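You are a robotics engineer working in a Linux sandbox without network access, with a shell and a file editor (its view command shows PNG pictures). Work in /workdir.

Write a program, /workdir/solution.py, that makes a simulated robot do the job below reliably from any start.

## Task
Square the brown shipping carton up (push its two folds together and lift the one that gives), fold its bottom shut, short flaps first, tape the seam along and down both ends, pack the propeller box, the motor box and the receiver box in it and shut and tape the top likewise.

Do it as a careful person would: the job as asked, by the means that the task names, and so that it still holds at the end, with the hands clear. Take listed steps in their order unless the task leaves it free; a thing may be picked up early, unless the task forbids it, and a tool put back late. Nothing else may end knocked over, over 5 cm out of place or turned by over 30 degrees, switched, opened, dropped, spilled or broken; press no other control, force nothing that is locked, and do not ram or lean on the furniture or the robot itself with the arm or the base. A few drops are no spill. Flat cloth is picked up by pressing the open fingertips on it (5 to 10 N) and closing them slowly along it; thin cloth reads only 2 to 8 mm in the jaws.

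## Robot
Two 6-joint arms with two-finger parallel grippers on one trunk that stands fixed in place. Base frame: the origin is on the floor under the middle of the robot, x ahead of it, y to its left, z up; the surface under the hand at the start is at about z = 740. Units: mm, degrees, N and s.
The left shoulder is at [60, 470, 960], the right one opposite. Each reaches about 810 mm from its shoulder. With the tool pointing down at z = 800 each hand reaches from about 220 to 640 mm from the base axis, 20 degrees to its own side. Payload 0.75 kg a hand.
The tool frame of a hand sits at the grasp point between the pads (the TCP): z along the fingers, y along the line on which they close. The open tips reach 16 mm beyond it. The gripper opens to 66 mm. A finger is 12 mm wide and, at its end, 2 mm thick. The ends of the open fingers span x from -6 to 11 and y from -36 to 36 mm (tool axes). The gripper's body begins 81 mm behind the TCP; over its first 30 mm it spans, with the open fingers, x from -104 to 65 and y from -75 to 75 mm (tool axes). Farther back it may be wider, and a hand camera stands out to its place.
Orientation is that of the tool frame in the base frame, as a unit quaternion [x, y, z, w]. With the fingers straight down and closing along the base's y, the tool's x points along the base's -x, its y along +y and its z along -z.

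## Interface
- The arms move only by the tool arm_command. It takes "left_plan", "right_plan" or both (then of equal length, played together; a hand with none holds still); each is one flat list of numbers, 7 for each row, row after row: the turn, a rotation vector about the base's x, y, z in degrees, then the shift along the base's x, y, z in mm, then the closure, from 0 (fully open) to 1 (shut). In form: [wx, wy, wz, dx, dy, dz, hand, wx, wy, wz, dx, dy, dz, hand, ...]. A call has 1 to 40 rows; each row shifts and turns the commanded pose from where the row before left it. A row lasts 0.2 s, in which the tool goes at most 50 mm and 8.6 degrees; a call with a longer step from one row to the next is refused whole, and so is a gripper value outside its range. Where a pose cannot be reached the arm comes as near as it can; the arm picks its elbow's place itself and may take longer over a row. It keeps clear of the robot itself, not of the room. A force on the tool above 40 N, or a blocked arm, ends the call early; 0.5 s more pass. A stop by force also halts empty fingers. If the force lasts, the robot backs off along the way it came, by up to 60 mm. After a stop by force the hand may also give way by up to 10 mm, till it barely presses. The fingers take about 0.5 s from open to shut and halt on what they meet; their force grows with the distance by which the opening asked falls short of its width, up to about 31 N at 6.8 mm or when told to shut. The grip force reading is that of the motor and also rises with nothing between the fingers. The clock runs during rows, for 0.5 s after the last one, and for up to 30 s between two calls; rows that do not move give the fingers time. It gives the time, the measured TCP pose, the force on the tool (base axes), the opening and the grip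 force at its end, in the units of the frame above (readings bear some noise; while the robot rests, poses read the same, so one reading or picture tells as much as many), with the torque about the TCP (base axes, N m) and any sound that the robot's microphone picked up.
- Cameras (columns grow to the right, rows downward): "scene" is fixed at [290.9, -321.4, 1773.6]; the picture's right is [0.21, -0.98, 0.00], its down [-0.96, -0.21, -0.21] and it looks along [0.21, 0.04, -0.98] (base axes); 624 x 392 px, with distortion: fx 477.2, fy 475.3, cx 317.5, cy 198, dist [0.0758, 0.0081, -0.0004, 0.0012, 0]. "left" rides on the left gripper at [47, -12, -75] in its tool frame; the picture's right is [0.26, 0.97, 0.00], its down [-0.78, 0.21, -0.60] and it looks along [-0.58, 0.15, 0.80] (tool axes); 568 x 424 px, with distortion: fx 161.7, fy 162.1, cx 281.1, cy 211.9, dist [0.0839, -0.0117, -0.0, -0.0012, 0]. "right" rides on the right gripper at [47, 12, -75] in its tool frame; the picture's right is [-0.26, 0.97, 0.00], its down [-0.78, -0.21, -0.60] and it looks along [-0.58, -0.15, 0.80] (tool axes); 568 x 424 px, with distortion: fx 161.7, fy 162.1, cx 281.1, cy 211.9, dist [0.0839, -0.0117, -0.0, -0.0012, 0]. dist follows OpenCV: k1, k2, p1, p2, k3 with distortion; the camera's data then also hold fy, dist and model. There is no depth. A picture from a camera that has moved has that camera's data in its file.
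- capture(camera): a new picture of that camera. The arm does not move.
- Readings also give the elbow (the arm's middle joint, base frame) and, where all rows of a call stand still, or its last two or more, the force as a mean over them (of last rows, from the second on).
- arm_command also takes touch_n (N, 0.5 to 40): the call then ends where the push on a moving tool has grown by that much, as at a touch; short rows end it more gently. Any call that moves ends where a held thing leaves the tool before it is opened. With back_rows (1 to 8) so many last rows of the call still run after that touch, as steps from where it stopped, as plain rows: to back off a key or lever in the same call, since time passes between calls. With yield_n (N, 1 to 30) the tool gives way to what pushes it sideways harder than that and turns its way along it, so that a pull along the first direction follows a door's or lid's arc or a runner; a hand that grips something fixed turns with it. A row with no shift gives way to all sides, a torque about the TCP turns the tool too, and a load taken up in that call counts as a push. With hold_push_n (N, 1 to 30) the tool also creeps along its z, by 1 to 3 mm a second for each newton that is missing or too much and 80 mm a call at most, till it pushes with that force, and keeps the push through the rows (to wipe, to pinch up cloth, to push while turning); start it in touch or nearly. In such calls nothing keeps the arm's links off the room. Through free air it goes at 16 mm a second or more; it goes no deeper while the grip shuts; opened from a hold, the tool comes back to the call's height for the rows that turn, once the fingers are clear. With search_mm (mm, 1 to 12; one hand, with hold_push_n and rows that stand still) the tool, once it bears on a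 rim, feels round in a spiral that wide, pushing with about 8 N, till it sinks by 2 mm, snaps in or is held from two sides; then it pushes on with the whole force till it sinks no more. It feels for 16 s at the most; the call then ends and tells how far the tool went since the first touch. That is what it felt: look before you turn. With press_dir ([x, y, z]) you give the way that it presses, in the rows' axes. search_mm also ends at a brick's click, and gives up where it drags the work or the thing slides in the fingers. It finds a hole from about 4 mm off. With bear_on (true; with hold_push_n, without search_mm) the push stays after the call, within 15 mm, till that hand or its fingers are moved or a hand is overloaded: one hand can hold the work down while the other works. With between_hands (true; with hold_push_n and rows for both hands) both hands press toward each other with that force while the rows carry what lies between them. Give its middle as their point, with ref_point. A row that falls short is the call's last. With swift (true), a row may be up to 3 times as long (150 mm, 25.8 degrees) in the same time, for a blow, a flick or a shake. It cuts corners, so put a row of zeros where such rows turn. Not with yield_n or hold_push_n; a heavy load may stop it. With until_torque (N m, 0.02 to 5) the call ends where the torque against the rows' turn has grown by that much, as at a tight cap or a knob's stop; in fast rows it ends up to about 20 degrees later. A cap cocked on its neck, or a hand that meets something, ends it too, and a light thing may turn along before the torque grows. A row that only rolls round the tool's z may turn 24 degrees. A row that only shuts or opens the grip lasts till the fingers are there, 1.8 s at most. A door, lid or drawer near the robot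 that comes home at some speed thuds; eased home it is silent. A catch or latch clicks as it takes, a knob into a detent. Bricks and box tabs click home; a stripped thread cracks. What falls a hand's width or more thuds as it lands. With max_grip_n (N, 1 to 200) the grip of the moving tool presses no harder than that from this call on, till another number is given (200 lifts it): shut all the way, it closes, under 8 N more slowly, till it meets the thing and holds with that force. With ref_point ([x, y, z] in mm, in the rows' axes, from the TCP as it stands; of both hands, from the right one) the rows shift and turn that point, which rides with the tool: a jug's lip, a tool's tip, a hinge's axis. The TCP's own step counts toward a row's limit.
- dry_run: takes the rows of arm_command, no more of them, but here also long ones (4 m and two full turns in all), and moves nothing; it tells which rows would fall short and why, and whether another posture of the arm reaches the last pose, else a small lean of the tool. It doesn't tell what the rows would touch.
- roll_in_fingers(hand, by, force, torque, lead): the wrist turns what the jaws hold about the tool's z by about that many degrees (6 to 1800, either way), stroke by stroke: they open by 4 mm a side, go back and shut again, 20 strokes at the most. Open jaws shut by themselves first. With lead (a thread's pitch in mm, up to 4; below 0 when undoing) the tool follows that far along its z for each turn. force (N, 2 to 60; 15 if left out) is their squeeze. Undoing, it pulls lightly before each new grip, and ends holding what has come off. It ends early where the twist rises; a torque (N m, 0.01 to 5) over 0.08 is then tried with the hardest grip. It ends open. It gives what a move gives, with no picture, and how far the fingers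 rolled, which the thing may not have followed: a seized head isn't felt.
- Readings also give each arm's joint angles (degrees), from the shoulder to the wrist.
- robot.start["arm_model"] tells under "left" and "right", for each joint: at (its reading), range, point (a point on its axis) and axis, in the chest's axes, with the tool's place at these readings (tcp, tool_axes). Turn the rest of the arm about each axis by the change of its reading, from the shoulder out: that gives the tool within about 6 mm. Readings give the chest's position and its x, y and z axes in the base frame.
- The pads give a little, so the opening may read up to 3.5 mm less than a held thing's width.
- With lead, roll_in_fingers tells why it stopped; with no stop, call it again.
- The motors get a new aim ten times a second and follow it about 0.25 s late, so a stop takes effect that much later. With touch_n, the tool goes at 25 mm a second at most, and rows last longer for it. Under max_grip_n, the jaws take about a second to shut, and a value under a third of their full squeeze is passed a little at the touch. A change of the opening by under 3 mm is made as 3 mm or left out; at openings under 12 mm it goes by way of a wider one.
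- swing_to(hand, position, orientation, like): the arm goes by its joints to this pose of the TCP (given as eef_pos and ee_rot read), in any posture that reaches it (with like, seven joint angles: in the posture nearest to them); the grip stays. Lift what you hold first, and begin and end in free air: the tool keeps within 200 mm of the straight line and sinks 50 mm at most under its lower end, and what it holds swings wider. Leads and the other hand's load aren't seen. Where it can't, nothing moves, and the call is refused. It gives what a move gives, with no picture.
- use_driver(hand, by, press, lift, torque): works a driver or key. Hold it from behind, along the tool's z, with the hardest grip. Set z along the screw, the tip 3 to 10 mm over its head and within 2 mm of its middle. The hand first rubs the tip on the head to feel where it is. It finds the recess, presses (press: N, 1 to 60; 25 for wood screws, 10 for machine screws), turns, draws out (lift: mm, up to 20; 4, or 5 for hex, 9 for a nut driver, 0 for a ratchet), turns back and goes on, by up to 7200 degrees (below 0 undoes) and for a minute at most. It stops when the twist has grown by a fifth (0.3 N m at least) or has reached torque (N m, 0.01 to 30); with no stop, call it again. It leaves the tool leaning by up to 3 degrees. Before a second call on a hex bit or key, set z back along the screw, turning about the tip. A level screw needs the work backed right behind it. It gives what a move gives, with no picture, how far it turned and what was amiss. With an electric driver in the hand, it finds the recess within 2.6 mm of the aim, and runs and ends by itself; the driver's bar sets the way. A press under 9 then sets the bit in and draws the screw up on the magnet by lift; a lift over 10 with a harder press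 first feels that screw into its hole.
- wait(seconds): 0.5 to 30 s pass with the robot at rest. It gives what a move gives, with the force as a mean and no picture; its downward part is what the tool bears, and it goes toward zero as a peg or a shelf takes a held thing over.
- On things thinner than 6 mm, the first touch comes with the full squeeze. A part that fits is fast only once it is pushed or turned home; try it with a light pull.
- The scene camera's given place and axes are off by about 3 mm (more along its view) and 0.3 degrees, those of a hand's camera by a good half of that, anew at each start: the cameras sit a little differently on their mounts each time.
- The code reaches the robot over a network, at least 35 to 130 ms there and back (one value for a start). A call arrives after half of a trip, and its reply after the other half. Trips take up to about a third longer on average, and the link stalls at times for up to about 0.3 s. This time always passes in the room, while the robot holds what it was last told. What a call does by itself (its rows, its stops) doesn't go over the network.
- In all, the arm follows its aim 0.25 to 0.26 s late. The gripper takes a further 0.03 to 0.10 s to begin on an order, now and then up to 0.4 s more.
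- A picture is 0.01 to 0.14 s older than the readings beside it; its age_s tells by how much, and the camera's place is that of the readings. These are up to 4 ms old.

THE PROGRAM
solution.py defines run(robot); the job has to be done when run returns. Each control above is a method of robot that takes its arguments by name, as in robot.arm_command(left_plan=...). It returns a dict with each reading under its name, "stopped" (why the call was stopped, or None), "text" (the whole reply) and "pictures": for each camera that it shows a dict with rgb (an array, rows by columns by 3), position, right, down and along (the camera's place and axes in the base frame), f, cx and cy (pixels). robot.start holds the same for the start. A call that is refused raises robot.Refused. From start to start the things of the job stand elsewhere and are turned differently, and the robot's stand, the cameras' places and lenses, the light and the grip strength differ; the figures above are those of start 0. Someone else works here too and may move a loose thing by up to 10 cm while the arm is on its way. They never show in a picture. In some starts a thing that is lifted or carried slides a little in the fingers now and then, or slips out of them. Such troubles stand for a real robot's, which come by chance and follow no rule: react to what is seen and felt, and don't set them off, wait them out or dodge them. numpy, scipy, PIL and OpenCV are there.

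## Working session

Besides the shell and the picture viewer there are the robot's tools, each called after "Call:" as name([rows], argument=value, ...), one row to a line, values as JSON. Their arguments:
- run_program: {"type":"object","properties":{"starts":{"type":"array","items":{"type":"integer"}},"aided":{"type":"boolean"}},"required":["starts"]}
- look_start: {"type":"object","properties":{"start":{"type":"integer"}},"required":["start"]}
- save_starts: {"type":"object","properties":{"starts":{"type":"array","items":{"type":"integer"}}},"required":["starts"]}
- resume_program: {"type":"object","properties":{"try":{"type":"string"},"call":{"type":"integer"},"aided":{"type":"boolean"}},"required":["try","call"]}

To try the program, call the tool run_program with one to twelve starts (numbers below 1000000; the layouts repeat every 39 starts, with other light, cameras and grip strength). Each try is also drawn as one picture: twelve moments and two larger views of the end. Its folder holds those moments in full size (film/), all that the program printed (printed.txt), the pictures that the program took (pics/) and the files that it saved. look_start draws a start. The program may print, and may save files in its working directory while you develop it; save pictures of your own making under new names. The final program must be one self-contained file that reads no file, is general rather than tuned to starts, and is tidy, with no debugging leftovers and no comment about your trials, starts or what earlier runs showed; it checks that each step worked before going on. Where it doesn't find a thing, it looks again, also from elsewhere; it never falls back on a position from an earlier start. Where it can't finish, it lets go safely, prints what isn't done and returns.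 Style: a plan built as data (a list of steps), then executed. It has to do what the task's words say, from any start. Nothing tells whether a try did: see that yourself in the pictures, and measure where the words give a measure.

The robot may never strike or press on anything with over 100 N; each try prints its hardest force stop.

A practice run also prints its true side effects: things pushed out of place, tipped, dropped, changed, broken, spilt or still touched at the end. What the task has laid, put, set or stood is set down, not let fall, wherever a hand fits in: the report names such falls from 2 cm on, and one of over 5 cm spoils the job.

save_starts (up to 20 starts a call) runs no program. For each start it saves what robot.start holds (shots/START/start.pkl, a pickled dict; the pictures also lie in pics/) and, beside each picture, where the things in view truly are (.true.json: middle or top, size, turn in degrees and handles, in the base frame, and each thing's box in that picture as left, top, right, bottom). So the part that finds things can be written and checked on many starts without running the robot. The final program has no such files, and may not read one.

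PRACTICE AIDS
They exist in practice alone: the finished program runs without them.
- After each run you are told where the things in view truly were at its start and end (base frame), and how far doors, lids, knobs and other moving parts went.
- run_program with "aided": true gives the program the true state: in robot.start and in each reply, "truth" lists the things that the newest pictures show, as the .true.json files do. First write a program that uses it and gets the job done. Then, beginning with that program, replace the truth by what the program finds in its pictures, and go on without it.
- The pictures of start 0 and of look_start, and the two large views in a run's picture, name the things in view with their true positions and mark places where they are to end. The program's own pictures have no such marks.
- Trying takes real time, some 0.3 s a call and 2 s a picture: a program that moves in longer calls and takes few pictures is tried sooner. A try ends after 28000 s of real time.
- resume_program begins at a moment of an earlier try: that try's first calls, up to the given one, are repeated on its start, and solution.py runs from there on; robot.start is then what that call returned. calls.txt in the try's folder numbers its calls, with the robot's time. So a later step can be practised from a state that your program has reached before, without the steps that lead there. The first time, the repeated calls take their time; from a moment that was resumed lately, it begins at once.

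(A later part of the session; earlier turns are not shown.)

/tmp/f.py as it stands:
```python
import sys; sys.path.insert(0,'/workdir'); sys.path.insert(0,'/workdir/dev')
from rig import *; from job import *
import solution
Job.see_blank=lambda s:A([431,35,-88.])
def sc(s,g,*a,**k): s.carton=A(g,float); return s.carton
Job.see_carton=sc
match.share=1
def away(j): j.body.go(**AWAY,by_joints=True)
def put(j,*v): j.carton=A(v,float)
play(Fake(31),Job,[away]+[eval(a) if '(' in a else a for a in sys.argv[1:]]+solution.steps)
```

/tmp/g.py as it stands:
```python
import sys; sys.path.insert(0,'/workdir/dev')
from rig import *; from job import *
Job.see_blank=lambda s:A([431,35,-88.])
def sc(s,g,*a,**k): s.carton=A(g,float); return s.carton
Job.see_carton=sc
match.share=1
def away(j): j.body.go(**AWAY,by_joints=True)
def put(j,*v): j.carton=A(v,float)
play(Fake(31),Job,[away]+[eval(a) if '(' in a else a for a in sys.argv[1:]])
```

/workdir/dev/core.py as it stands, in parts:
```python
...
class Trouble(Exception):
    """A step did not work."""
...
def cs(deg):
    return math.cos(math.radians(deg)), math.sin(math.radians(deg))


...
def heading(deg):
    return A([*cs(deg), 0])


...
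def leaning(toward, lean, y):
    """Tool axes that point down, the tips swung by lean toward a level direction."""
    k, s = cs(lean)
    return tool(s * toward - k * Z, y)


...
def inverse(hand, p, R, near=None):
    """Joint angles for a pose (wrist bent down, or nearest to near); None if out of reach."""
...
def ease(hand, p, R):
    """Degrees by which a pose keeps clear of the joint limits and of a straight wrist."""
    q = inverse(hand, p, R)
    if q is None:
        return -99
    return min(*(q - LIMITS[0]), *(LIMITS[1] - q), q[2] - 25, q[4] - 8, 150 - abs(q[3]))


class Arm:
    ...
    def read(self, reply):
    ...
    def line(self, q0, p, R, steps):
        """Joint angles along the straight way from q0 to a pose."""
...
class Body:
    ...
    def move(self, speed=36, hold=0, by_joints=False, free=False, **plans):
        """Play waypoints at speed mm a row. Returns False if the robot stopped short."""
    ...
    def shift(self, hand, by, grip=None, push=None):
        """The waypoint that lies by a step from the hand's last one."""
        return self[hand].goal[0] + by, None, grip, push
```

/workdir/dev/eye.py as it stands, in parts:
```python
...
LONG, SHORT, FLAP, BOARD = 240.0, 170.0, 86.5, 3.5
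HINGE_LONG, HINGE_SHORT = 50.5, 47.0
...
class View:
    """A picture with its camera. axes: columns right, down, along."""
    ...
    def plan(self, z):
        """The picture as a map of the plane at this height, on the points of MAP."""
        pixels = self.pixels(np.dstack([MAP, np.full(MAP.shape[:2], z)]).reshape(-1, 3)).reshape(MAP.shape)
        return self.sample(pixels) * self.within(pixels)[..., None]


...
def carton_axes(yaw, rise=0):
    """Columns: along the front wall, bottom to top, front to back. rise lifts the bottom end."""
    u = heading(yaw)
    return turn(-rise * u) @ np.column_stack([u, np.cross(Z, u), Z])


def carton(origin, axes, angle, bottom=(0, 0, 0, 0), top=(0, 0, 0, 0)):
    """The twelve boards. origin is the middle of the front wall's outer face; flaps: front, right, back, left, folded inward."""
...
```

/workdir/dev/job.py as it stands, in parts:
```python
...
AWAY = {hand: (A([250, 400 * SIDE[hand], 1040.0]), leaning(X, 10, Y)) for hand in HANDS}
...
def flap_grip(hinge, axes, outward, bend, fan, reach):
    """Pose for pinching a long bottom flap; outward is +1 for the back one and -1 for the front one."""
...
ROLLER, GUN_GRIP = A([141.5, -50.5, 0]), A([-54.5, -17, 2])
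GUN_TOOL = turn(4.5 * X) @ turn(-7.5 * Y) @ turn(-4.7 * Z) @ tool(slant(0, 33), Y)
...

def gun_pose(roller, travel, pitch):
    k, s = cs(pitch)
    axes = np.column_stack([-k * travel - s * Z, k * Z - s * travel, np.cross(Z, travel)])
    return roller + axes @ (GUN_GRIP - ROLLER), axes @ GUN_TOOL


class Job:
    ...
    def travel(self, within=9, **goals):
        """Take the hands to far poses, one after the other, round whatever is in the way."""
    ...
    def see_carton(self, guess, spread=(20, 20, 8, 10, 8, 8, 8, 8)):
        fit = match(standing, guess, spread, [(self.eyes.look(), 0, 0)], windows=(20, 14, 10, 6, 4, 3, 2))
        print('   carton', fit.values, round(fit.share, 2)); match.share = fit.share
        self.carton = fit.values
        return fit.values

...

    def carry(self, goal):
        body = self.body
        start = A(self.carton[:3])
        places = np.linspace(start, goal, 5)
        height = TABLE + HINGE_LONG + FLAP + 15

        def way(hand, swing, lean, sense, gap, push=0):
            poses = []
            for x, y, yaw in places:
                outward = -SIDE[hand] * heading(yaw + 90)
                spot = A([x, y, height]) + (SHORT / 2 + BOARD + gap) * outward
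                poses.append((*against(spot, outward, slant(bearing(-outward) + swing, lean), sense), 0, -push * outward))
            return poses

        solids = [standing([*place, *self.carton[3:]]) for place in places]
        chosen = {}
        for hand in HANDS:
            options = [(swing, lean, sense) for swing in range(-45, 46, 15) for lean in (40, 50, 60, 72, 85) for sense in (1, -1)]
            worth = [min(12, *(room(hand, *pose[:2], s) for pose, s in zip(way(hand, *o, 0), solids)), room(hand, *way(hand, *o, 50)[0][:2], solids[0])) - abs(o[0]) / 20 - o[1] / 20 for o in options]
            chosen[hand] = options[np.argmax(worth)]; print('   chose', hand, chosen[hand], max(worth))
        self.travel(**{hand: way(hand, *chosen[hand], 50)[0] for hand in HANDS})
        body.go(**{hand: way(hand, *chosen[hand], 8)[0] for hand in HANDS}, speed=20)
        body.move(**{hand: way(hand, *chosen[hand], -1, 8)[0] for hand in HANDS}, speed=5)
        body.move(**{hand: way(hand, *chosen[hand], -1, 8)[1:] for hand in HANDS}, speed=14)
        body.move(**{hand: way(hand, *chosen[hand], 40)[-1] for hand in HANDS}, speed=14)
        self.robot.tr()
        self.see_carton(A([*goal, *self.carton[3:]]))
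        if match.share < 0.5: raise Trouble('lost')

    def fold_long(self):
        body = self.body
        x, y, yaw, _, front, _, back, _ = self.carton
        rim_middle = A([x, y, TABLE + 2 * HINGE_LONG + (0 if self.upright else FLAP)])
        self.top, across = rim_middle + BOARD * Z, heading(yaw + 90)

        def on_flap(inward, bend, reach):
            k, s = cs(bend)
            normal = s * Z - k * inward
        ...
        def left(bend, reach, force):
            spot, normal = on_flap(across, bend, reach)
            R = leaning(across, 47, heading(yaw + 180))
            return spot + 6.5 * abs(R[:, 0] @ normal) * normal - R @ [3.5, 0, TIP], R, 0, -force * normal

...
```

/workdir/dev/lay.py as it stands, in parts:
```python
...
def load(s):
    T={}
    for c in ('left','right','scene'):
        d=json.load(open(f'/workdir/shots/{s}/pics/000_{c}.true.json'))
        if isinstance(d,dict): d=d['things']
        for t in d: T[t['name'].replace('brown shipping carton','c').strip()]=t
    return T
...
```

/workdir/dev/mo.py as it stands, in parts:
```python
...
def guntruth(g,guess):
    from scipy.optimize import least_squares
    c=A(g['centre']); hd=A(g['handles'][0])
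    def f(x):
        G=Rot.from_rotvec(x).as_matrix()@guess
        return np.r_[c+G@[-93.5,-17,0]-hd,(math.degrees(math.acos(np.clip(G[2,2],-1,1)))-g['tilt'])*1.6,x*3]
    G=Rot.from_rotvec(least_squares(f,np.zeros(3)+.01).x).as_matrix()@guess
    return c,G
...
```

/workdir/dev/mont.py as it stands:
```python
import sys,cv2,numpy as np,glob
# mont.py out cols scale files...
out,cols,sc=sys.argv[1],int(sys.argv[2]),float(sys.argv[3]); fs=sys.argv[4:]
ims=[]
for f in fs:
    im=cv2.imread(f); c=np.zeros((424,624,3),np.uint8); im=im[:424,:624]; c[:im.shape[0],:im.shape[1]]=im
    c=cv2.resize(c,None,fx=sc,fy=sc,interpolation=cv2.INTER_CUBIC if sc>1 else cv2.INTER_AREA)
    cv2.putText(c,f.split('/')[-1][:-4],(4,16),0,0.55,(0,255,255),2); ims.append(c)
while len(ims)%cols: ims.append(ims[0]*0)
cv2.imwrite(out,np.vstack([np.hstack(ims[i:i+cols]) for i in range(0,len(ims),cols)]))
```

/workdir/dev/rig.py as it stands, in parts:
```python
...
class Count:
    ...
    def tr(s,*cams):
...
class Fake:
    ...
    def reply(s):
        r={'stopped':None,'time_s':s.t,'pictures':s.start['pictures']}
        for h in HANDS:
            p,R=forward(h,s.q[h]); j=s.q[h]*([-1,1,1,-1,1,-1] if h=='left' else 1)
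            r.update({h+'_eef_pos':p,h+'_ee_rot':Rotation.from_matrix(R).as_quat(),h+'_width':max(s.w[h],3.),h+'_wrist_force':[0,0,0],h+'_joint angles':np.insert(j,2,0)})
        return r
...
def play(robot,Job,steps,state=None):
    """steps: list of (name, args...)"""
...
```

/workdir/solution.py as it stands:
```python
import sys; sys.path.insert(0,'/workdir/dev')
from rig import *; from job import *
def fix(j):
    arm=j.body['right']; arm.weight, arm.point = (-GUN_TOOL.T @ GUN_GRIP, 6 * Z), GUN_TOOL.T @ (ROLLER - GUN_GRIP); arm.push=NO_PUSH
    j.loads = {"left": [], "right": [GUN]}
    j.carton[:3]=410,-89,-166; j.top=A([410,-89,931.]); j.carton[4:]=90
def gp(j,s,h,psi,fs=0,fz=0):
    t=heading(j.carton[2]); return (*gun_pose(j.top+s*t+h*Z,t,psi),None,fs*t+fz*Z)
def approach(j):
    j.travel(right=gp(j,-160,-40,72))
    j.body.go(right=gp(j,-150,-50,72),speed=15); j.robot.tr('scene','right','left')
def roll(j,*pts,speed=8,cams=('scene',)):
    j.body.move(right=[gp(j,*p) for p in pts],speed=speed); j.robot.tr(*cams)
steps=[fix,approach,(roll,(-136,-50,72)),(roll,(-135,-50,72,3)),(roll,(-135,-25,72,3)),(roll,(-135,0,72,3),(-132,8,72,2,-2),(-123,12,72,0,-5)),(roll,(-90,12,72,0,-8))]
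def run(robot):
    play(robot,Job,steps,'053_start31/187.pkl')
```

```bash
cd /workdir; cat > /tmp/k5.py <<'E'
import sys; sys.path.insert(0,'/workdir/dev')
from job import *
# least pitch at which the roll clears the top edge on the start wall
for h in (-60,-50,-40,-30,-20,-10,0):
    for psi in range(20,90):
        k,s=cs(psi); d=A([37.5,7.5])-ROLLER[:2]
        c=A([-12,h])+d[0]*A([-k,-s])+d[1]*A([-s,k])   # roll centre (s from wall, height)
        gap=norm([min(c[0],0),max(c[1],0)])-55
        if gap>6: print(h,psi); break
E
python3 /tmp/k5.py; python3 - <<'E'
s=open('/workdir/solution.py').read()
s=s.replace('''j.travel(right=gp(j,-160,-40,72))
    j.body.go(right=gp(j,-150,-50,72),speed=15); ''','''j.travel(right=gp(j,-150,-50,68))
    ''')
s=s.replace('''(roll,(-136,-50,72)),(roll,(-135,-50,72,3)),(roll,(-135,-25,72,3)),(roll,(-135,0,72,3),(-132,8,72,2,-2),(-123,12,72,0,-5)),(roll,(-90,12,72,0,-8))]''',
'''(roll,(-136,-50,68)),(roll,(-135,-50,68,3)),(roll,(-135,-25,60,3)),(roll,(-135,0,52,3),(-132,8,50,2,-2),(-123,12,50,0,-4)),(roll,(-105,12,55,0,-6)),(roll,(-105,12,55,0,-6),)]''')
s=s.replace("cams=('scene',)","cams=('scene','left')")
open('/workdir/solution.py','w').write(s)
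E
python3 /tmp/f.py "(put,407,-87,-166,88,-1,94,-24,94)" fold_long take_gun 2>&1 | cut -c1-200 | tail -24 | sed -n '/== fix/,$p' | grep hh
```

```text
-60 63
-50 40
-40 29
-30 21
-20 20
-10 20
0 20
```

```bash
cd /workdir; python3 /tmp/f.py "(put,407,-87,-166,88,-1,94,-24,94)" fold_long take_gun 2>&1 | cut -c1-200 | sed -n '/== fix/,$p' | grep -v '^\['; python3 - <<'E'
import cv2
im=cv2.imread('/workdir/runs/053_start31/pics/243_scene.png'); print(im.shape)
c=im[200:392,430:580]; cv2.imwrite('/workdir/v/a.png',cv2.resize(c,None,fx=4,fy=4,interpolation=cv2.INTER_CUBIC))
E
```

```text
== fix
== approach
   route right 1
        hh 71 plat 134 tab 174 thing 999 r[29 30 57 49 64 91] q6>48
        hh 67 plat 134 tab 174 thing 999 r[29 31 57 48 65 91] q6>65
== roll (-136, -50, 68)
        hh 56 plat 134 tab 174 thing 999 r[29 28 63 49 63 90] q6>62
== roll (-135, -50, 68, 3)
        hh 48 plat 134 tab 174 thing 999 r[30 27 64 49 63 90] q6>63
== roll (-135, -25, 60, 3)
        hh 33 plat 134 tab 174 thing 999 r[32 18 76 51 55 81] q6>54
== roll (-135, 0, 52, 3) (-132, 8, 50, 2, -2) (-123, 12, 50, 0, -4)
        hh 19 plat 134 tab 174 thing 999 r[34  7 91 55 44 70] q6>44
== roll (-105, 12, 55, 0, -6)
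        hh 20 plat 134 tab 174 thing 999 r[33  8 88 51 50 78] q6>47
== roll (-105, 12, 55, 0, -6)
        hh 21 plat 134 tab 174 thing 999 r[33  8 88 51 50 78] q6>50
(392, 624, 3)
```

View /workdir/v/a.png

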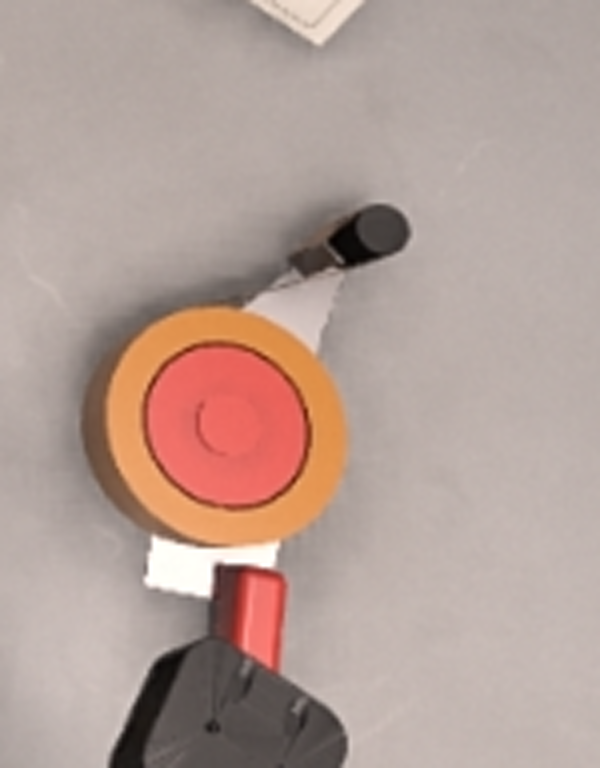

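Call:
resume_program(try="053_start31", call=206, aided=true)

```text
start 31: the program ran to its end; ended at 300 s after 22 calls; force stops 0; side effects: spares carton back bottom is still touched; spares carton front bottom is still touched; spares gun is still touched; picture: runs/055_start31/film.png
truly, at the start (base frame, mm): brown shipping carton middle [416.0, -46.0, 742.0], turned -87.0 degrees; propeller box middle [431.0, 207.0, 757.0], turned -108.0 degrees; brown shipping carton inside top [371.0, -48.0, 828.0], turned -87.0 degrees; motor box middle [327.0, 258.0, 760.0], turned 94.0 degrees; receiver box middle [642.0, 177.0, 755.0], turned 137.0 degrees; brown shipping carton left bottom flap middle [324.0, -15.0, 749.0], turned to 0.0 degrees (shut 90.0, open 0.0); brown shipping carton front bottom flap middle [322.0, -50.0, 742.0], turned to 0.0 degrees (shut 90.0, open 0.0); brown shipping carton left wall middle [414.0, -11.0, 749.0], turned to 2.0 degrees (shut 90.0, open 0.0); brown shipping carton back bottom flap middle [330.0, -220.0, 752.0], turned to 0.0 degrees (shut 90.0, open 0.0); brown shipping carton left top flap middle [504.0, -6.0, 749.0], turned to 0.0 degrees (shut 90.0, open 0.0); brown shipping carton back wall middle [424.0, -215.0, 752.0], turned to 178.0 degrees (shut 90.0, open 0.0); brown shipping carton front top flap middle [510.0, -41.0, 742.0], turned to 0.0 degrees (shut 90.0, open 0.0); brown shipping carton back top flap middle [518.0, -211.0, 752.0], turned to 0.0 degrees (shut 90.0, open 0.0)
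truly, at the end (base frame, mm): brown shipping carton middle [388.0, -4.0, 876.0], turned -166.0 degrees; propeller box middle [430.0, 235.0, 757.0], turned -109.0 degrees; brown shipping carton inside top [409.0, -88.0, 921.0], turned -166.0 degrees; motor box middle [327.0, 258.0, 760.0], turned 94.0 degrees; receiver box middle [642.0, 177.0, 755.0], turned 137.0 degrees; brown shipping carton back bottom flap middle [414.0, -132.0, 927.0], turned to 90.4 degrees (shut 90.0, open 0.0); brown shipping carton front bottom flap middle [398.0, -46.0, 930.0], turned to 86.7 degrees (shut 90.0, open 0.0); brown shipping carton right bottom flap middle [330.0, -109.0, 919.0], turned to 95.0 degrees (shut 90.0, open 0.0); red tape gun middle [487.0, -85.0, 1077.0], turned 15.0 degrees; brown shipping carton left bottom flap middle [483.0, -69.0, 920.0], turned to 93.6 degrees (shut 90.0, open 0.0); brown shipping carton back wall middle [424.0, -174.0, 876.0], turned to 91.8 degrees (shut 90.0, open 0.0); brown shipping carton right wall middle [288.0, -118.0, 876.0], turned to 88.2 degrees (shut 90.0, open 0.0); brown shipping carton right top flap middle [289.0, -117.0, 786.0], turned to 1.2 degrees (shut 90.0, open 0.0); leaflet middle [783.0, -198.0, 873.0], turned -93.0 degrees
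truly, parts that move: brown shipping carton left bottom flap turns from 90 (shut) to 0 (open) degrees: 0 at the start, 0 to 93.6 on the way, 93.6 at the end; brown shipping carton front bottom flap turns from 90 (shut) to 0 (open) degrees: 0 at the start, 0 to 86.7 on the way, 86.7 at the end; brown shipping carton left wall turns from 90 (shut) to 0 (open) degrees: 2 at the start, 2 to 88.2 on the way, 88.2 at the end; brown shipping carton back bottom flap turns from 90 (shut) to 0 (open) degrees: 0 at the start, 0 to 90.4 on the way, 90.4 at the end; brown shipping carton left top flap turns from 90 (shut) to 0 (open) degrees: 0 at the start, -0.5 to 0 on the way, -0.5 at the end; brown shipping carton back wall turns from 90 (shut) to 0 (open) degrees: 178 at the start, 91.8 to 178 on the way, 91.8 at the end; brown shipping carton front top flap turns from 90 (shut) to 0 (open) degrees: 0 at the start, 0 to 0 on the way, 0 at the end; brown shipping carton back top flap turns from 90 (shut) to 0 (open) degrees: 0 at the start, 0 to 0.7 on the way, 0.7 at the end
```

```bash
cd /workdir; dev/L; ls runs/055*/pics/*.png | xargs -n1 basename | tr '\n' ' '
```

```text
/workdir/runs/055_start31
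== fix
   saved 187
== approach
   route right 1
[188 291s]  R p[514 -67 1076] e[-1 -2 0] r[1 0 1] F[-12 -8 -7] w22
    truth [389.0, -4.0, 876.0] -166.0 90 BBF=90 fBF=87 LBF=94 RBF=95 BW=92 LW=88 RW=88
    roller [541. -58. 875.] [-134.5    1.2  -56.1] psi 72 cant -2 tcp [-58. -15.  -3.] slip [-5.  1.  4.]
   saved 191
== roll (-136, -50, 68)
[192 292s]  R p[511 -73 1071] e[10 -5 -4] r[1 -1 0] F[22 9 -2] w22
    truth [389.0, -4.0, 876.0] -166.0 90 BBF=90 fBF=87 LBF=94 RBF=95 BW=92 LW=88 RW=88
    roller [544. -64. 871.] [-136.3    7.9  -60.1] psi 70 cant -2 tcp [-58. -14.  -3.] slip [-5.  1.  3.]
   saved 194
== roll (-135, -50, 68, 3)
[195 293s]  R p[509 -74 1071] e[9 -6 -4] r[1 -1 0] F[23 10 -1] w22
    truth [389.0, -4.0, 876.0] -166.0 90 BBF=90 fBF=87 LBF=94 RBF=95 BW=92 LW=88 RW=88
    roller [544. -64. 871.] [-136.3    8.6  -60.1] psi 69 cant -2 tcp [-58. -14.  -2.] slip [-6.  1.  2.]
   saved 197
== roll (-135, -25, 60, 3)
[198 295s]  R p[480 -78 1087] e[6 -3 -6] r[0 0 0] F[19 7 -2] w22
    truth [389.0, -4.0, 876.0] -166.0 90 BBF=90 fBF=87 LBF=94 RBF=95 BW=92 LW=88 RW=88
    roller [544. -60. 895.] [-136.7    3.7  -35.9] psi 61 cant -3 tcp [-58. -14.  -2.] slip [-6.  0.  1.]
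   saved 200
== roll (-135, 0, 52, 3) (-132, 8, 50, 2, -2) (-123, 12, 50, 0, -4)
[201 297s] [('heard', 'rip')] R p[441 -90 1107] e[8 -5 -8] r[-1 -1 0] F[14 6 -2] w22
    truth [389.0, -4.0, 876.0] -166.0 90 BBF=90 fBF=87 LBF=94 RBF=95 BW=92 LW=88 RW=88
    roller [537. -66. 931.] [-129.2    8.7    0.4] psi 50 cant -3 tcp [-57. -14.  -1.] slip [-6.  0.  1.]
   saved 203
== roll (-105, 12, 55, 0, -6)
[204 298s] [('heard', 'rip')] R p[440 -95 1114] e[10 -8 -9] r[-1 -3 1] F[-4 -2 -8] w23
    truth [389.0, -4.0, 876.0] -166.0 90 BBF=90 fBF=87 LBF=94 RBF=95 BW=92 LW=88 RW=88
    roller [536. -66. 936.] [-127.7    8.4    5.2] psi 50 cant -4 tcp [-59. -13.  -1.] slip [-7. -2. -2.]
   saved 206
== roll (-105, 12, 55, 0, -6)
[207 299s]  R p[440 -94 1114] e[10 -8 -9] r[-1 -3 1] F[-3 -3 -6] w23
    truth [388.0, -4.0, 876.0] -166.0 90 BBF=90 fBF=87 LBF=94 RBF=95 BW=92 LW=88 RW=88
    roller [535. -66. 936.] [-126.6    8.4    4.8] psi 51 cant -4 tcp [-59. -14.  -1.] slip [-7. -2. -2.]
   saved 209
256_scene.png 258_scene.png 259_right.png 260_left.png 262_scene.png 263_left.png 265_scene.png 266_left.png 268_scene.png 269_left.png 271_scene.png 272_left.png 274_scene.png 275_left.png 277_scene.png 278_left.png 
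```

```bash
cd /workdir; P=runs/055_start31/pics; python3 dev/mont.py v/a.png 2 1 $P/258_scene.png $P/259_right.png $P/263_left.png $P/278_left.png; grep -i -m3 "rip" $P/../*.txt | cut -c1-300
```

```text
runs/055_start31/pics/../log.txt:[201 297s] [('heard', 'rip')] R p[441 -90 1107] e[8 -5 -8] r[-1 -1 0] F[14 6 -2] w22
runs/055_start31/pics/../log.txt:[204 298s] [('heard', 'rip')] R p[440 -95 1114] e[10 -8 -9] r[-1 -3 1] F[-4 -2 -8] w23
```

View /workdir/v/a.png

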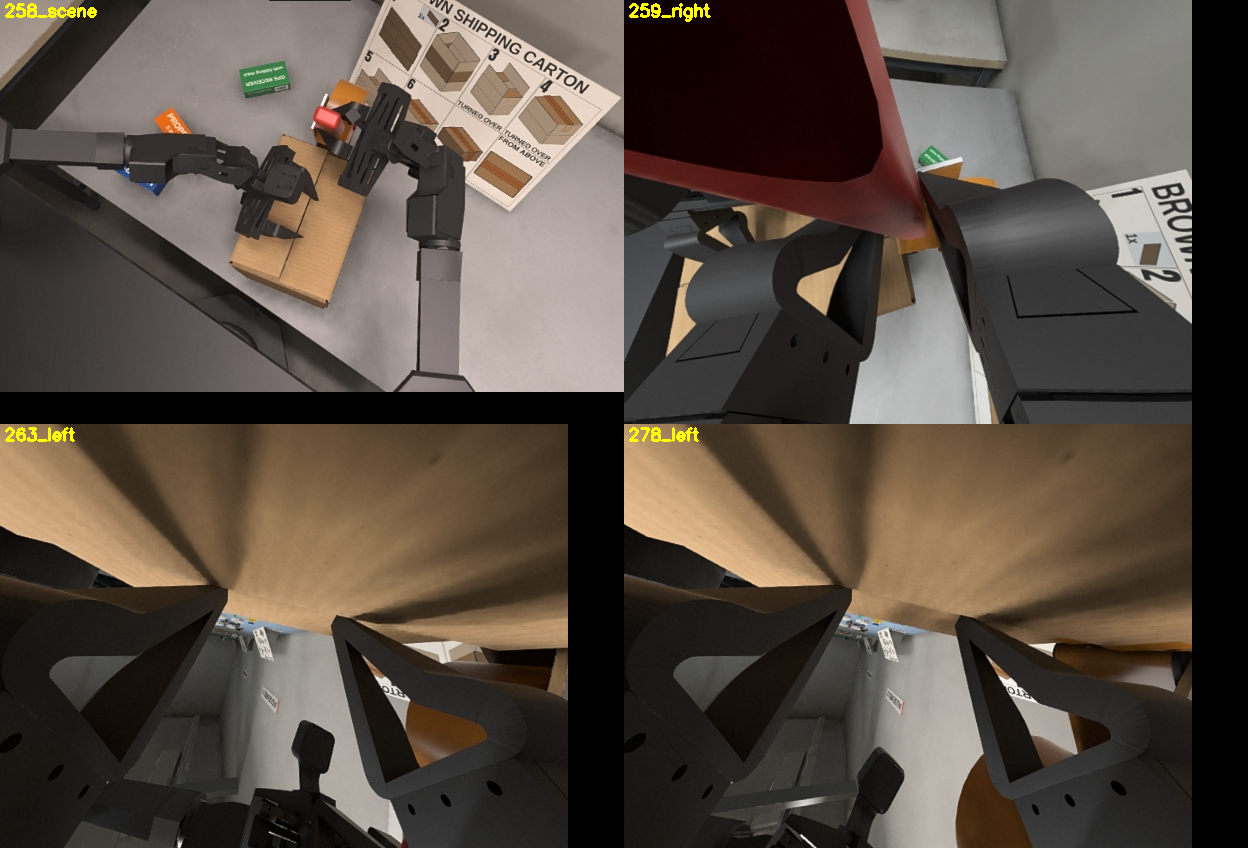

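```bash
cd /workdir; cat dev/lay.py; cat > /tmp/o.py <<'E'
import sys; sys.path.insert(0,'/workdir/dev')
from job import *; import pickle, lay
ims=[]
for s in map(int,sys.argv[1:]):
    st=pickle.load(open(f'/workdir/shots/{s}/start.pkl','rb')); v=View(st['pictures']['scene'])
    m=np.clip(v.plan(TABLE),0,255).astype(np.uint8)[::-1,::-1,::-1].copy()
    px=lambda x,y:(int((556-y)/4),int((836-x)/4))
    for x in (200,300,400,500,600): cv2.line(m,px(x,556),px(x,530),(0,255,255),1)
    c=A([350,-140,0]); u=heading(-140); n=heading(-50)
    cv2.polylines(m,[A([px(*(c+a*124*u+b*89*n)[:2]) for a,b in((1,1),(1,-1),(-1,-1),(-1,1))])],True,(0,0,255),1)
    cv2.putText(m,str(s),(3,14),0,.5,(0,255,255),1); ims.append(m)
while len(ims)%4: ims.append(ims[0]*0)
cv2.imwrite('/workdir/v/a.png',np.vstack([np.hstack(ims[i:i+4]) for i in range(0,len(ims),4)]))
E
python3 /tmp/o.py $(seq 0 19)
```

```text
import json,glob,numpy as np
def load(s):
    T={}
    for c in ('left','right','scene'):
        d=json.load(open(f'/workdir/shots/{s}/pics/000_{c}.true.json'))
        if isinstance(d,dict): d=d['things']
        for t in d: T[t['name'].replace('brown shipping carton','c').strip()]=t
    return T
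if __name__=='__main__':
  for s in range(39):
    T=load(s); f=lambda k:'%4d %4d %4d'%(*T[k]['centre'][:2],T[k]['yaw']) if k in T else ' '*14
    print('%2d'%s,'|'.join(f(k) for k in ('c','leaflet','red tape gun','propeller box','motor box','receiver box')))
```

View /workdir/v/a.png

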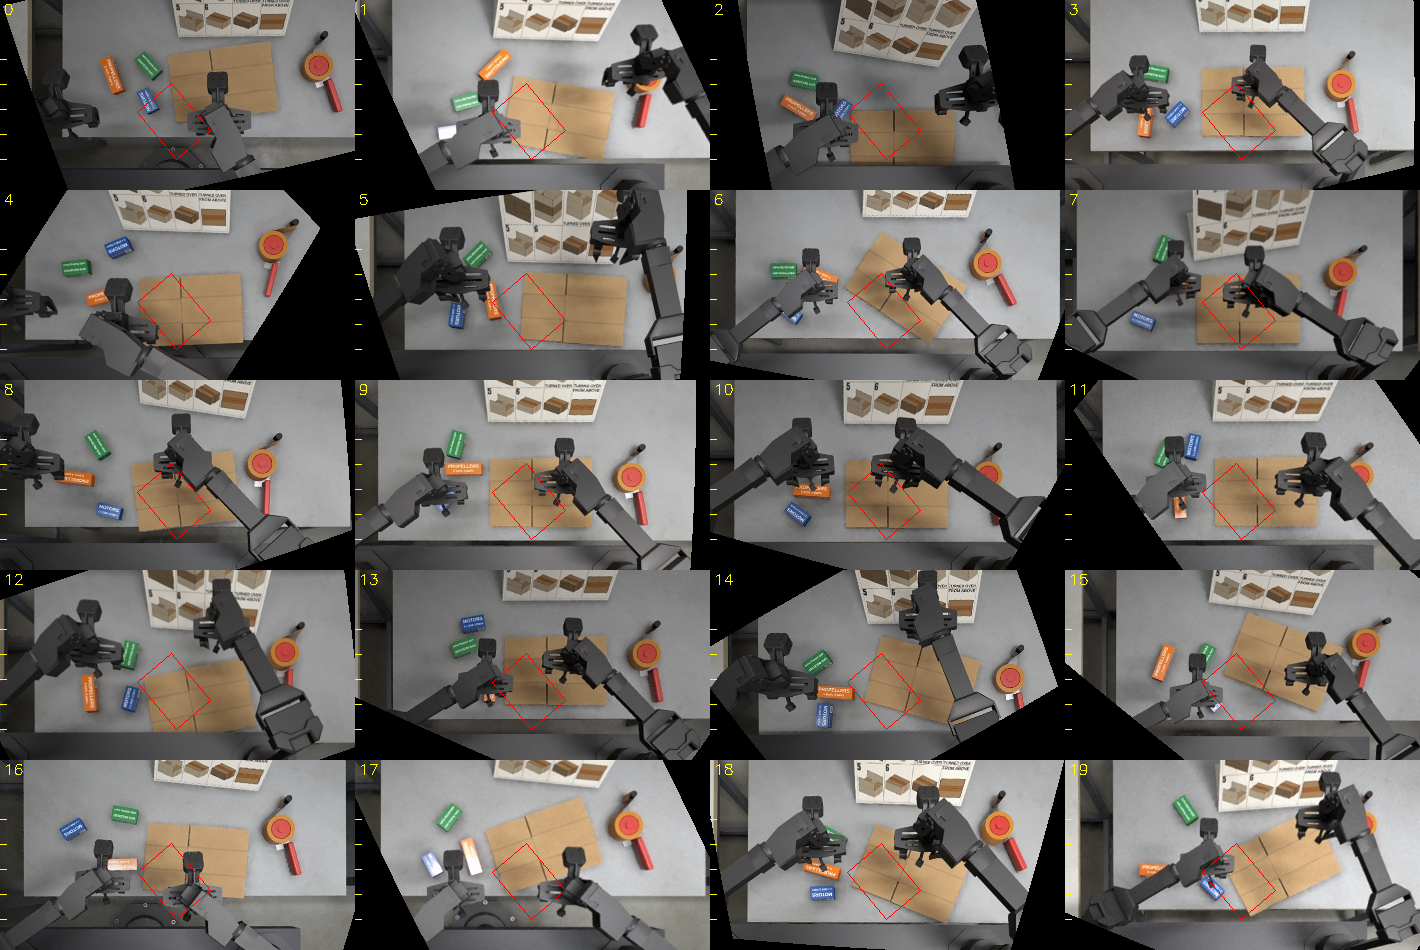

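```bash
cd /workdir; cat > /tmp/k6.py <<'E'
import sys; sys.path.insert(0,'/workdir/dev')
from job import *
np.set_printoptions(precision=0,suppress=True,linewidth=170)
path=[(-160,-50,70),(-135,-50,70),(-135,-25,62),(-135,12,52),(-60,12,55),(0,12,55),(70,12,48),(135,12,35),(135,-50,30),(150,-50,55)]
for top in (931,848):
 for az in (-135,-145,-155,-165):
  print(top,az,'  y:',-60,-100,-140,-180,-220)
  for cx in (350,380,410):
    row=[]
    for cy in (-60,-100,-140,-180,-220):
      t=heading(az); Q=[inverse('right',*gun_pose(A([cx,cy,top+h])+s*t,t,psi)) for s,h,psi in path]
      L=[]
      for lean in (47,55,65):
        R=leaning(heading(az+90),lean,heading(az+180)); q=inverse('left',A([cx,cy,top+5])+10*heading(az+90)-TIP*R[:,2],R); L.append((0,0) if q is None else (q[2],q[4]))
      if any(q is None for q in Q): row.append('-'*30); continue
      Q=A(Q); row.append('q3 %3d-%3d q5 %2d-%3d L %2d/%2d %2d/%2d'%(Q[:,2].min(),Q[:,2].max(),Q[:,4].min(),Q[:,4].max(),*L[0],*L[2]))
    print(' ',cx,' | '.join(row))
E
python3 /tmp/k6.py
```

```text
931 -135   y: -60 -100 -140 -180 -220
  350 ------------------------------ | q3  25-160 q5 75- 98 L 74/31 89/22 | q3  43-158 q5 78-112 L 59/38 76/24 | q3  54-154 q5 82-122 L 38/47 62/26 | q3  61-149 q5 86-128 L  0/ 0 41/32
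  380 ------------------------------ | ------------------------------ | ------------------------------ | q3  39-150 q5 84-117 L 28/50 57/24 | q3  49-146 q5 88-123 L  0/ 0 34/32
  410 ------------------------------ | ------------------------------ | ------------------------------ | ------------------------------ | q3  28-142 q5 90-118 L  0/ 0 20/35
931 -145   y: -60 -100 -140 -180 -220
  350 q3  28-166 q5 38- 84 L 88/20 101/14 | q3  45-168 q5 64- 82 L 77/25 92/12 | q3  56-167 q5 68-107 L 63/31 80/12 | q3  63-164 q5 72-125 L 44/40 67/14 | q3  69-160 q5 77-134 L  0/ 0 49/19
  380 ------------------------------ | q3  24-165 q5 67- 89 L 72/26 88/ 9 | q3  42-164 q5 71- 96 L 57/33 76/ 9 | q3  52-162 q5 75-114 L 35/43 62/12 | q3  58-158 q5 79-124 L  0/ 0 42/20
  410 ------------------------------ | ------------------------------ | ------------------------------ | q3  35-158 q5 77-106 L 19/51 56/12 | q3  44-155 q5 81-116 L  0/ 0 33/22
931 -155   y: -60 -100 -140 -180 -220
  350 q3  48-162 q5 13- 71 L 88/19 102/12 | q3  59-167 q5 18- 71 L 77/23 92/ 8 | q3  66-169 q5 30- 73 L 64/29 81/ 2 | q3  72-169 q5 63-155 L 46/37 68/ 3 | q3  77-167 q5 68-154 L  0/ 0 52/11
  380 q3  31-162 q5 12- 78 L 83/21 98/12 | q3  46-166 q5  7- 76 L 72/26 88/ 7 | q3  56-169 q5 35- 76 L 58/32 77/ 3 | q3  63-169 q5 65-116 L 37/41 63/ 5 | q3  68-167 q5 70-130 L  0/ 0 45/14
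  410 ------------------------------ | q3  26-165 q5 27- 83 L 66/29 83/ 8 | q3  41-167 q5 53- 81 L 51/35 71/ 6 | q3  50-167 q5 67- 92 L 21/49 57/ 9 | q3  56-165 q5 71-113 L  0/ 0 35/19
931 -165   y: -60 -100 -140 -180 -220
  350 q3  62-152 q5 15- 61 L 87/24 100/20 | q3  70-158 q5 19- 62 L 76/27 91/16 | q3  76-163 q5 25- 64 L 63/31 80/13 | q3  81-166 q5 35- 73 L 45/39 67/11 | q3  85-167 q5 57-108 L  0/ 0 51/15
  380 q3  51-153 q5 16- 65 L 81/27 95/21 | q3  60-159 q5 21- 66 L 70/30 86/18 | q3  67-165 q5 29- 67 L 56/35 75/15 | q3  72-168 q5 42- 69 L 34/44 61/15 | q3  76-169 q5 60-113 L  0/ 0 43/19
  410 q3  35-154 q5 13- 71 L 75/31 90/23 | q3  48-160 q5 14- 70 L 63/34 80/20 | q3  56-165 q5 18- 71 L 47/40 69/18 | q3  62-169 q5 19- 73 L  0/ 0 54/19 | q3  66-170 q5 62-123 L  0/ 0 30/26
848 -135   y: -60 -100 -140 -180 -220
  350 q3  31-168 q5 65- 84 L 90/18 100/29 | q3  48-168 q5 68- 89 L 79/22 90/26 | q3  59-165 q5 71-100 L 65/28 78/25 | q3  67-161 q5 75-107 L 46/36 63/25 | q3  73-155 q5 79-111 L  0/ 0 44/27
  380 ------------------------------ | q3  29-162 q5 71- 89 L 74/22 87/23 | q3  46-160 q5 74- 96 L 60/28 74/22 | q3  56-156 q5 77-103 L 39/38 59/22 | q3  63-151 q5 81-108 L  0/ 0 37/26
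  410 ------------------------------ | ------------------------------ | q3  22-155 q5 76- 95 L 54/30 70/19 | q3  40-151 q5 79-100 L 27/42 54/20 | q3  50-147 q5 83-105 L  0/ 0 26/27
848 -145   y: -60 -100 -140 -180 -220
  350 ------------------------------ | ------------------------------ | ------------------------------ | ------------------------------ | q3  80-168 q5 70-117 L  0/ 0 51/15
  380 ------------------------------ | ------------------------------ | ------------------------------ | q3  65-170 q5 68-102 L 44/31 64/11 | q3  71-165 q5 72-109 L  0/ 0 45/13
  410 ------------------------------ | q3  28-169 q5 62- 84 L 71/17 85/14 | q3  44-169 q5 66- 84 L 57/24 73/10 | q3  53-166 q5 70- 95 L 34/35 58/ 8 | q3  60-161 q5 74-103 L  0/ 0 36/14
848 -155   y: -60 -100 -140 -180 -220
  350 q3  63-171 q5 11- 62 L 92/ 7 103/24 | ------------------------------ | ------------------------------ | ------------------------------ | ------------------------------
  380 q3  51-171 q5 13- 66 L 88/10 99/22 | ------------------------------ | ------------------------------ | ------------------------------ | ------------------------------
  410 q3  35-169 q5 23- 72 L 82/14 94/21 | ------------------------------ | ------------------------------ | ------------------------------ | ------------------------------
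848 -165   y: -60 -100 -140 -180 -220
  350 q3  74-158 q5  5- 55 L 91/15 101/27 | q3  81-165 q5  1- 58 L 80/17 92/22 | q3  87-172 q5  5- 61 L 68/21 81/17 | ------------------------------ | ------------------------------
  380 q3  65-160 q5  7- 55 L 86/19 96/27 | q3  72-167 q5  9- 56 L 75/21 87/22 | ------------------------------ | ------------------------------ | ------------------------------
  410 q3  53-160 q5 13- 60 L 80/22 91/27 | q3  62-168 q5 16- 60 L 69/25 81/23 | ------------------------------ | ------------------------------ | ------------------------------
```

```bash
cd /workdir; python3 - <<'E'
s=open('dev/job.py').read()
a=s.index('    def carry(self, goal):'); b=s.index('    def fold_long(self):')
s=s[:a]+'''    def slide(self, goal):
        """Take the open carton along the table by its back flap."""
        body = self.body
        height, bend = TABLE + 2 * HINGE_LONG + (0 if self.upright else FLAP), -self.carton[6]

        def grip(place, fan, reach=72):
            x, y, yaw = place
            hinge = A([x, y, height]) + (SHORT + BOARD) / 2 * heading(yaw + 90)
            return flap_grip(hinge, carton_axes(yaw, 90), 1, bend, fan, reach)

        places = np.linspace(self.carton[:3], goal, 5)
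        fan = max(range(0, 50, 5), key=lambda fan: min(25, *(ease("right", *grip(place, fan)) for place in places)) - fan / 20)
        print('   fan', fan)
        self.travel(right=(*grip(places[0], fan, 135), 0))
        body.go(right=grip(places[0], fan), speed=15)
        body.move(right=(None, None, 1), hold=3)
        if body["right"].width < 1.5:
            raise Trouble("the fingers missed the flap")
        body.move(right=[grip(place, fan) for place in places[1:]], speed=16)
        self.robot.tr()
        body.move(right=(None, None, 0.3), hold=2)
        body.move(right=grip(goal, fan, 135), speed=20)
        self.carton[:3] = goal
        self.travel(right=AWAY["right"], within=99)
        self.see_carton(self.carton)
        self.robot.tr()

'''+s[b:]
s=s.replace("R = leaning(across, 47, heading(yaw + 180))","R = leaning(across, 52, heading(yaw + 180))")
open('dev/job.py','w').write(s)
E
for st in "(340,-140,-138)" "(380,-180,-145)"; do python3 /tmp/g.py "(put,353,33,-128,88,-1,100,-24,100)" "('slide',$st)" fold_long 2>&1 | cut -c1-150 | grep -v '^\[' | sed -n '/== slide/,$p'; done
```

```text
== slide (340, -140, -138)
   fan 20
   route right 1
        hh 387 plat 215 tab 298 thing 999 r[37 39 38 27 88 -8] q6>82
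        hh 367 plat 214 tab 240 thing 999 r[ 39  35  56  28  74 -12] q6>74
        hh 367 plat 214 tab 254 thing 999 r[ 39  35  56  28  74 -12] q6>74
        hh 380 plat 196 tab 254 thing 999 r[ 22   7  99  32  65 -28] q6>65
        hh 534 plat 196 tab 245 thing 999 r[ 22   7  99  32  65 -28] q6>65
        hh 540 plat 207 tab 259 thing 999 r[ 18   7  88  30  76 -25] q6>68
   route right 1
        hh 560 plat 215 tab 309 thing 999 r[ 24 -36 126  -4  81  25] q6>77
== fold_long
   route left 1
        hh 288 plat 80 tab 175 thing 999 l[-78  19 107  76  24 -95] q6>24
   route right 3
        hh 267 plat 80 tab 175 thing 999 r[  9  37  68  42 105 -34] q6>84
        hh 229 plat 80 tab 175 thing 999 l[-76  23 100  70  23 -86] q6>23 r[ 11  34  73  43 102 -33] q6>101
        hh 216 plat 80 tab 175 thing 999 l[-76  24  98  68  23 -85] q6>23 r[ 12  32  74  42 100 -32] q6>100
        hh 135 plat 80 tab 175 thing 999 l[-75  24  98  69  23 -85] q6>23 r[ 26  22  83  32  88 -23] q6>87
        hh 114 plat 80 tab 175 thing 999 l[-76  24  98  68  23 -85] q6>23 r[ 32  20  91  19  75 -16] q6>75
        hh 128 plat 80 tab 175 thing 999 l[-77  15  96  49  30 -64] q6>24 r[ 32  20  91  19  75 -16] q6>75
        hh 56 plat 153 tab 179 thing 999 l[-73  24  82  41  31 -53] q6>31 r[ 34  20  91  20  75 -16] q6>75
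        hh 32 plat 133 tab 179 thing 999 l[-71  31  74  38  31 -49] q6>31 r[ 33  20  91  20  75 -16] q6>75
        hh 21 plat 91 tab 179 thing 999 l[-70  40  67  37  30 -48] q6>30 r[ 32  20  91  19  75 -16] q6>75
        hh 32 plat 81 tab 168 thing 999 l[-70  41  68  37  30 -48] q6>30 r[ 32  19  90  20  75 -16] q6>75
        hh 39 plat 81 tab 168 thing 999 r[ 27  18  77  19  90 -16] q6>78
   route right 1
        hh 79 plat 81 tab 168 thing 999 r[ 24 -36 126  -4  81  25] q6>81
== slide (380, -180, -145)
   fan 20
   route right 1
        hh 387 plat 215 tab 298 thing 999 r[37 39 38 27 88 -8] q6>82
        hh 367 plat 214 tab 240 thing 999 r[ 39  35  56  28  74 -12] q6>74
        hh 367 plat 214 tab 254 thing 999 r[ 39  35  56  28  74 -12] q6>74
        hh 380 plat 205 tab 254 thing 999 r[ 14   7  99  32  65 -28] q6>65
        hh 588 plat 205 tab 245 thing 999 r[ 14   7  99  32  65 -28] q6>66
        hh 593 plat 215 tab 259 thing 999 r[ 11   7  88  30  77 -25] q6>68
   route right 3
        hh 607 plat 215 tab 310 thing 999 r[ 24 -36 126  -4  81  25] q6>77
== fold_long
   route left 1
        hh 265 plat 80 tab 175 thing 999 l[-70  24  98  61  13 -70] q6>13
   route right 3
        hh 266 plat 80 tab 175 thing 999 r[  1  38  67  42 105 -34] q6>84
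        hh 229 plat 80 tab 175 thing 999 l[-69  29  89  47  15 -54] q6>14 r[  3  35  72  43 102 -34] q6>102
        hh 216 plat 80 tab 175 thing 999 l[-69  30  87  45  15 -52] q6>15 r[  5  32  74  41 101 -32] q6>100
        hh 137 plat 80 tab 175 thing 999 l[-68  30  87  45  15 -52] q6>15 r[ 18  22  83  32  88 -23] q6>88
        hh 115 plat 80 tab 175 thing 999 l[-69  30  87  45  15 -52] q6>15 r[ 25  20  90  19  75 -16] q6>75
        hh 128 plat 80 tab 175 thing 999 l[-69  21  86  28  24 -35] q6>14 r[ 25  20  91  19  75 -16] q6>75
        hh 58 plat 152 tab 179 thing 999 l[-67  33  68  20  30 -26] q6>25 r[ 26  20  91  20  75 -16] q6>75
        hh 34 plat 132 tab 179 thing 999 l[-67  42  56  17  33 -22] q6>30 r[ 26  20  91  20  75 -16] q6>75
        hh 23 plat 115 tab 179 thing 999 l[-66  52  44  16  35 -20] q6>34 r[ 25  20  91  19  75 -16] q6>75
        hh 33 plat 102 tab 164 thing 999 l[-66  54  45  15  35 -20] q6>35 r[ 25  20  90  20  75 -16] q6>75
        hh 37 plat 102 tab 164 thing 999 r[ 20  18  77  19  91 -16] q6>78
   route right 1
        hh 71 plat 102 tab 164 thing 999 r[ 24 -36 126  -4  81  25] q6>81
```

```bash
cd /workdir; python3 - <<'E'
s=open('dev/job.py').read()
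s=s.replace("R = leaning(across, 52, heading(yaw + 180))\n            return spot +","R = leaning(across, 42 + max(bend, 0) / 9, heading(yaw + 180))\n            return spot + 20 * heading(yaw) +")
s=s.replace("fan, 135)","fan, 112)")
s=s.replace('''def gun_pose(roller, travel, pitch):
    k, s = cs(pitch)
    axes = np.column_stack([-k * travel - s * Z, k * Z - s * travel, np.cross(Z, travel)])
    return roller + axes @ (GUN_GRIP - ROLLER), axes @ GUN_TOOL''','''def gun_pose(roller, travel, pitch, grip=GUN_GRIP, hand=GUN_TOOL):
    k, s = cs(pitch)
    axes = np.column_stack([-k * travel - s * Z, k * Z - s * travel, np.cross(Z, travel)])
    return roller + axes @ (grip - ROLLER), axes @ hand''')
open('dev/job.py','w').write(s)
E
cat > dev/tp.py <<'E'
from rig import *; from job import *
import mo
def gp(j,s,h,psi,fs=0,fz=0):
    t=heading(j.carton[2]); return (*gun_pose(j.top+s*t+h*Z,t,psi,*getattr(j,'held',())),None,fs*t+fz*Z)
def true_gun(j):
    g=j.robot.tr('scene','right').get('red tape gun'); a=j.body['right']
    if type(j.robot.r).__name__=='Fake': return
    c,G=mo.guntruth(g,a.R@GUN_TOOL.T); j.held=G.T@(a.p-c),G.T@a.R
def approach(j):
    j.travel(right=gp(j,-120,70,40)); true_gun(j)
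    j.travel(right=gp(j,-158,-50,70),within=4); true_gun(j)
def roll(j,*pts,speed=8,cams=('scene',)):
    j.body.move(right=[gp(j,*p) for p in pts],speed=speed); j.robot.tr(*cams)
def aside(j):
    b=j.body; n=heading(j.carton[2]+90); u=heading(j.carton[2])
    b.move(left=[b.shift('left',0,None,-4*Z),b.shift('left',-62*n-30*u,None,-4*Z),b.shift('left',-62*n-30*u,None,-13*Z)],speed=12); j.robot.tr()
E
cat > solution.py <<'E'
import sys; sys.path.insert(0,'/workdir/dev')
from tp import *
steps=[('slide',(360,-160,-142)),'fold_long','take_gun',approach,(roll,(-136,-50,70),(-133,-50,70,4)),(roll,(-133,-25,62,4),(-133,0,54,3),(-131,12,52,2),(-122,17,52,1),(-110,12,52,0,-3),(-95,10,55,0,-7)),aside,
 (roll,(-50,10,55,0,-7),(0,10,55,0,-7)),(roll,(60,10,48,0,-7),(110,10,40,0,-6))]
def run(robot):
    play(robot,Job,steps,'048_start31/131.pkl')
E
python3 /tmp/f.py "(put,353,33,-128,88,-1,100,-24,100)" 2>&1 | cut -c1-150 | grep -v '^\[' | sed -n '/== fold_long/,$p'; ls runs/048*/*.pkl; tail -1 runs/048*/calls.txt
```

```text
== fold_long
   route left 1
        hh 244 plat 92 tab 187 thing 999 l[-75  23  94  34  28 -48] q6>27
   route right 3
        hh 249 plat 92 tab 187 thing 999 r[  5  37  69  42 104 -34] q6>83
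        hh 228 plat 92 tab 187 thing 999 l[-73  29  84  29  30 -42] q6>29 r[  7  34  74  43 101 -34] q6>101
        hh 214 plat 92 tab 187 thing 999 l[-73  30  83  28  31 -41] q6>30 r[  8  31  75  42 100 -32] q6>100
        hh 134 plat 93 tab 188 thing 999 l[-72  30  82  28  30 -41] q6>30 r[ 22  21  84  32  87 -23] q6>87
        hh 111 plat 92 tab 183 thing 999 l[-73  30  83  28  31 -41] q6>30 r[ 28  20  91  19  75 -16] q6>74
        hh 126 plat 92 tab 179 thing 999 l[-74  22  80  23  41 -34] q6>29 r[ 28  20  91  19  75 -16] q6>74
        hh 56 plat 163 tab 179 thing 999 l[-71  32  66  22  41 -31] q6>41 r[ 30  20  91  20  75 -16] q6>74
        hh 31 plat 138 tab 179 thing 999 l[-71  39  59  23  38 -31] q6>38 r[ 29  20  91  20  75 -16] q6>75
        hh 14 plat 95 tab 179 thing 999 l[-70  47  55  27  32 -35] q6>32 r[ 28  20  91  19  75 -16] q6>74
        hh 20 plat 86 tab 166 thing 999 l[-70  48  56  27  33 -35] q6>33 r[ 28  19  91  20  75 -16] q6>74
        hh 38 plat 86 tab 166 thing 999 r[ 23  17  78  19  90 -16] q6>78
   route right 1
        hh 74 plat 86 tab 166 thing 999 r[ 24 -36 126  -4  81  25] q6>81
== take_gun
   route right 1
        hh 149 plat 86 tab 142 thing 999 r[-18  -5 140  46  27 -78] q6>27
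        hh 236 plat 86 tab 32 thing 999 r[ -15   20  140  107   19 -140] q6>18
        hh 238 plat 86 tab 32 thing 999 r[ -15   20  140  107   19 -140] q6>19
        hh 235 plat 86 tab 47 thing 999 r[-15   7 139  68  20 -99] q6>18
        hh 238 plat 86 tab 117 thing 999 r[-15 -15 125  26  47 -51] q6>22
== approach
   route right 1
        hh 77 plat 86 tab 166 thing 999 r[ 21  -6 100  68  72  40] q6>48
        hh 69 plat 86 tab 166 thing 999 r[ 21  -5 101  67  72  41] q6>72
   route right 1
        hh 71 plat 86 tab 166 thing 999 r[27 32 54 52 87 77] q6>75
== roll (-136, -50, 70) (-133, -50, 70, 4)
        hh 77 plat 86 tab 166 thing 999 r[27 26 65 52 85 74] q6>85
== roll (-133, -25, 62, 4) (-133, 0, 54, 3) (-131, 12, 52, 2) (-122, 17, 52, 1) (-110, 12, 52, 0, -3) (-95, 10, 55, 0, -7)
        hh 34 plat 86 tab 166 thing 999 r[23  4 94 58 77 55] q6>74
== aside
        hh 18 plat 78 tab 171 thing 999 l[-69  33  82  38  22 -48] q6>21
== roll (-50, 10, 55, 0, -7) (0, 10, 55, 0, -7)
        hh 74 plat 78 tab 171 thing 999 r[ 18 -13 113  58  80  51] q6>77
== roll (60, 10, 48, 0, -7) (110, 10, 40, 0, -6)
        hh 108 plat 78 tab 171 thing 999 r[ -9 -44 143  62  99  27] q6>80
runs/048_start31/131.pkl
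runs/048_start31/142.pkl
runs/048_start31/163.pkl
runs/048_start31/170.pkl
170 247.0 s capture
```

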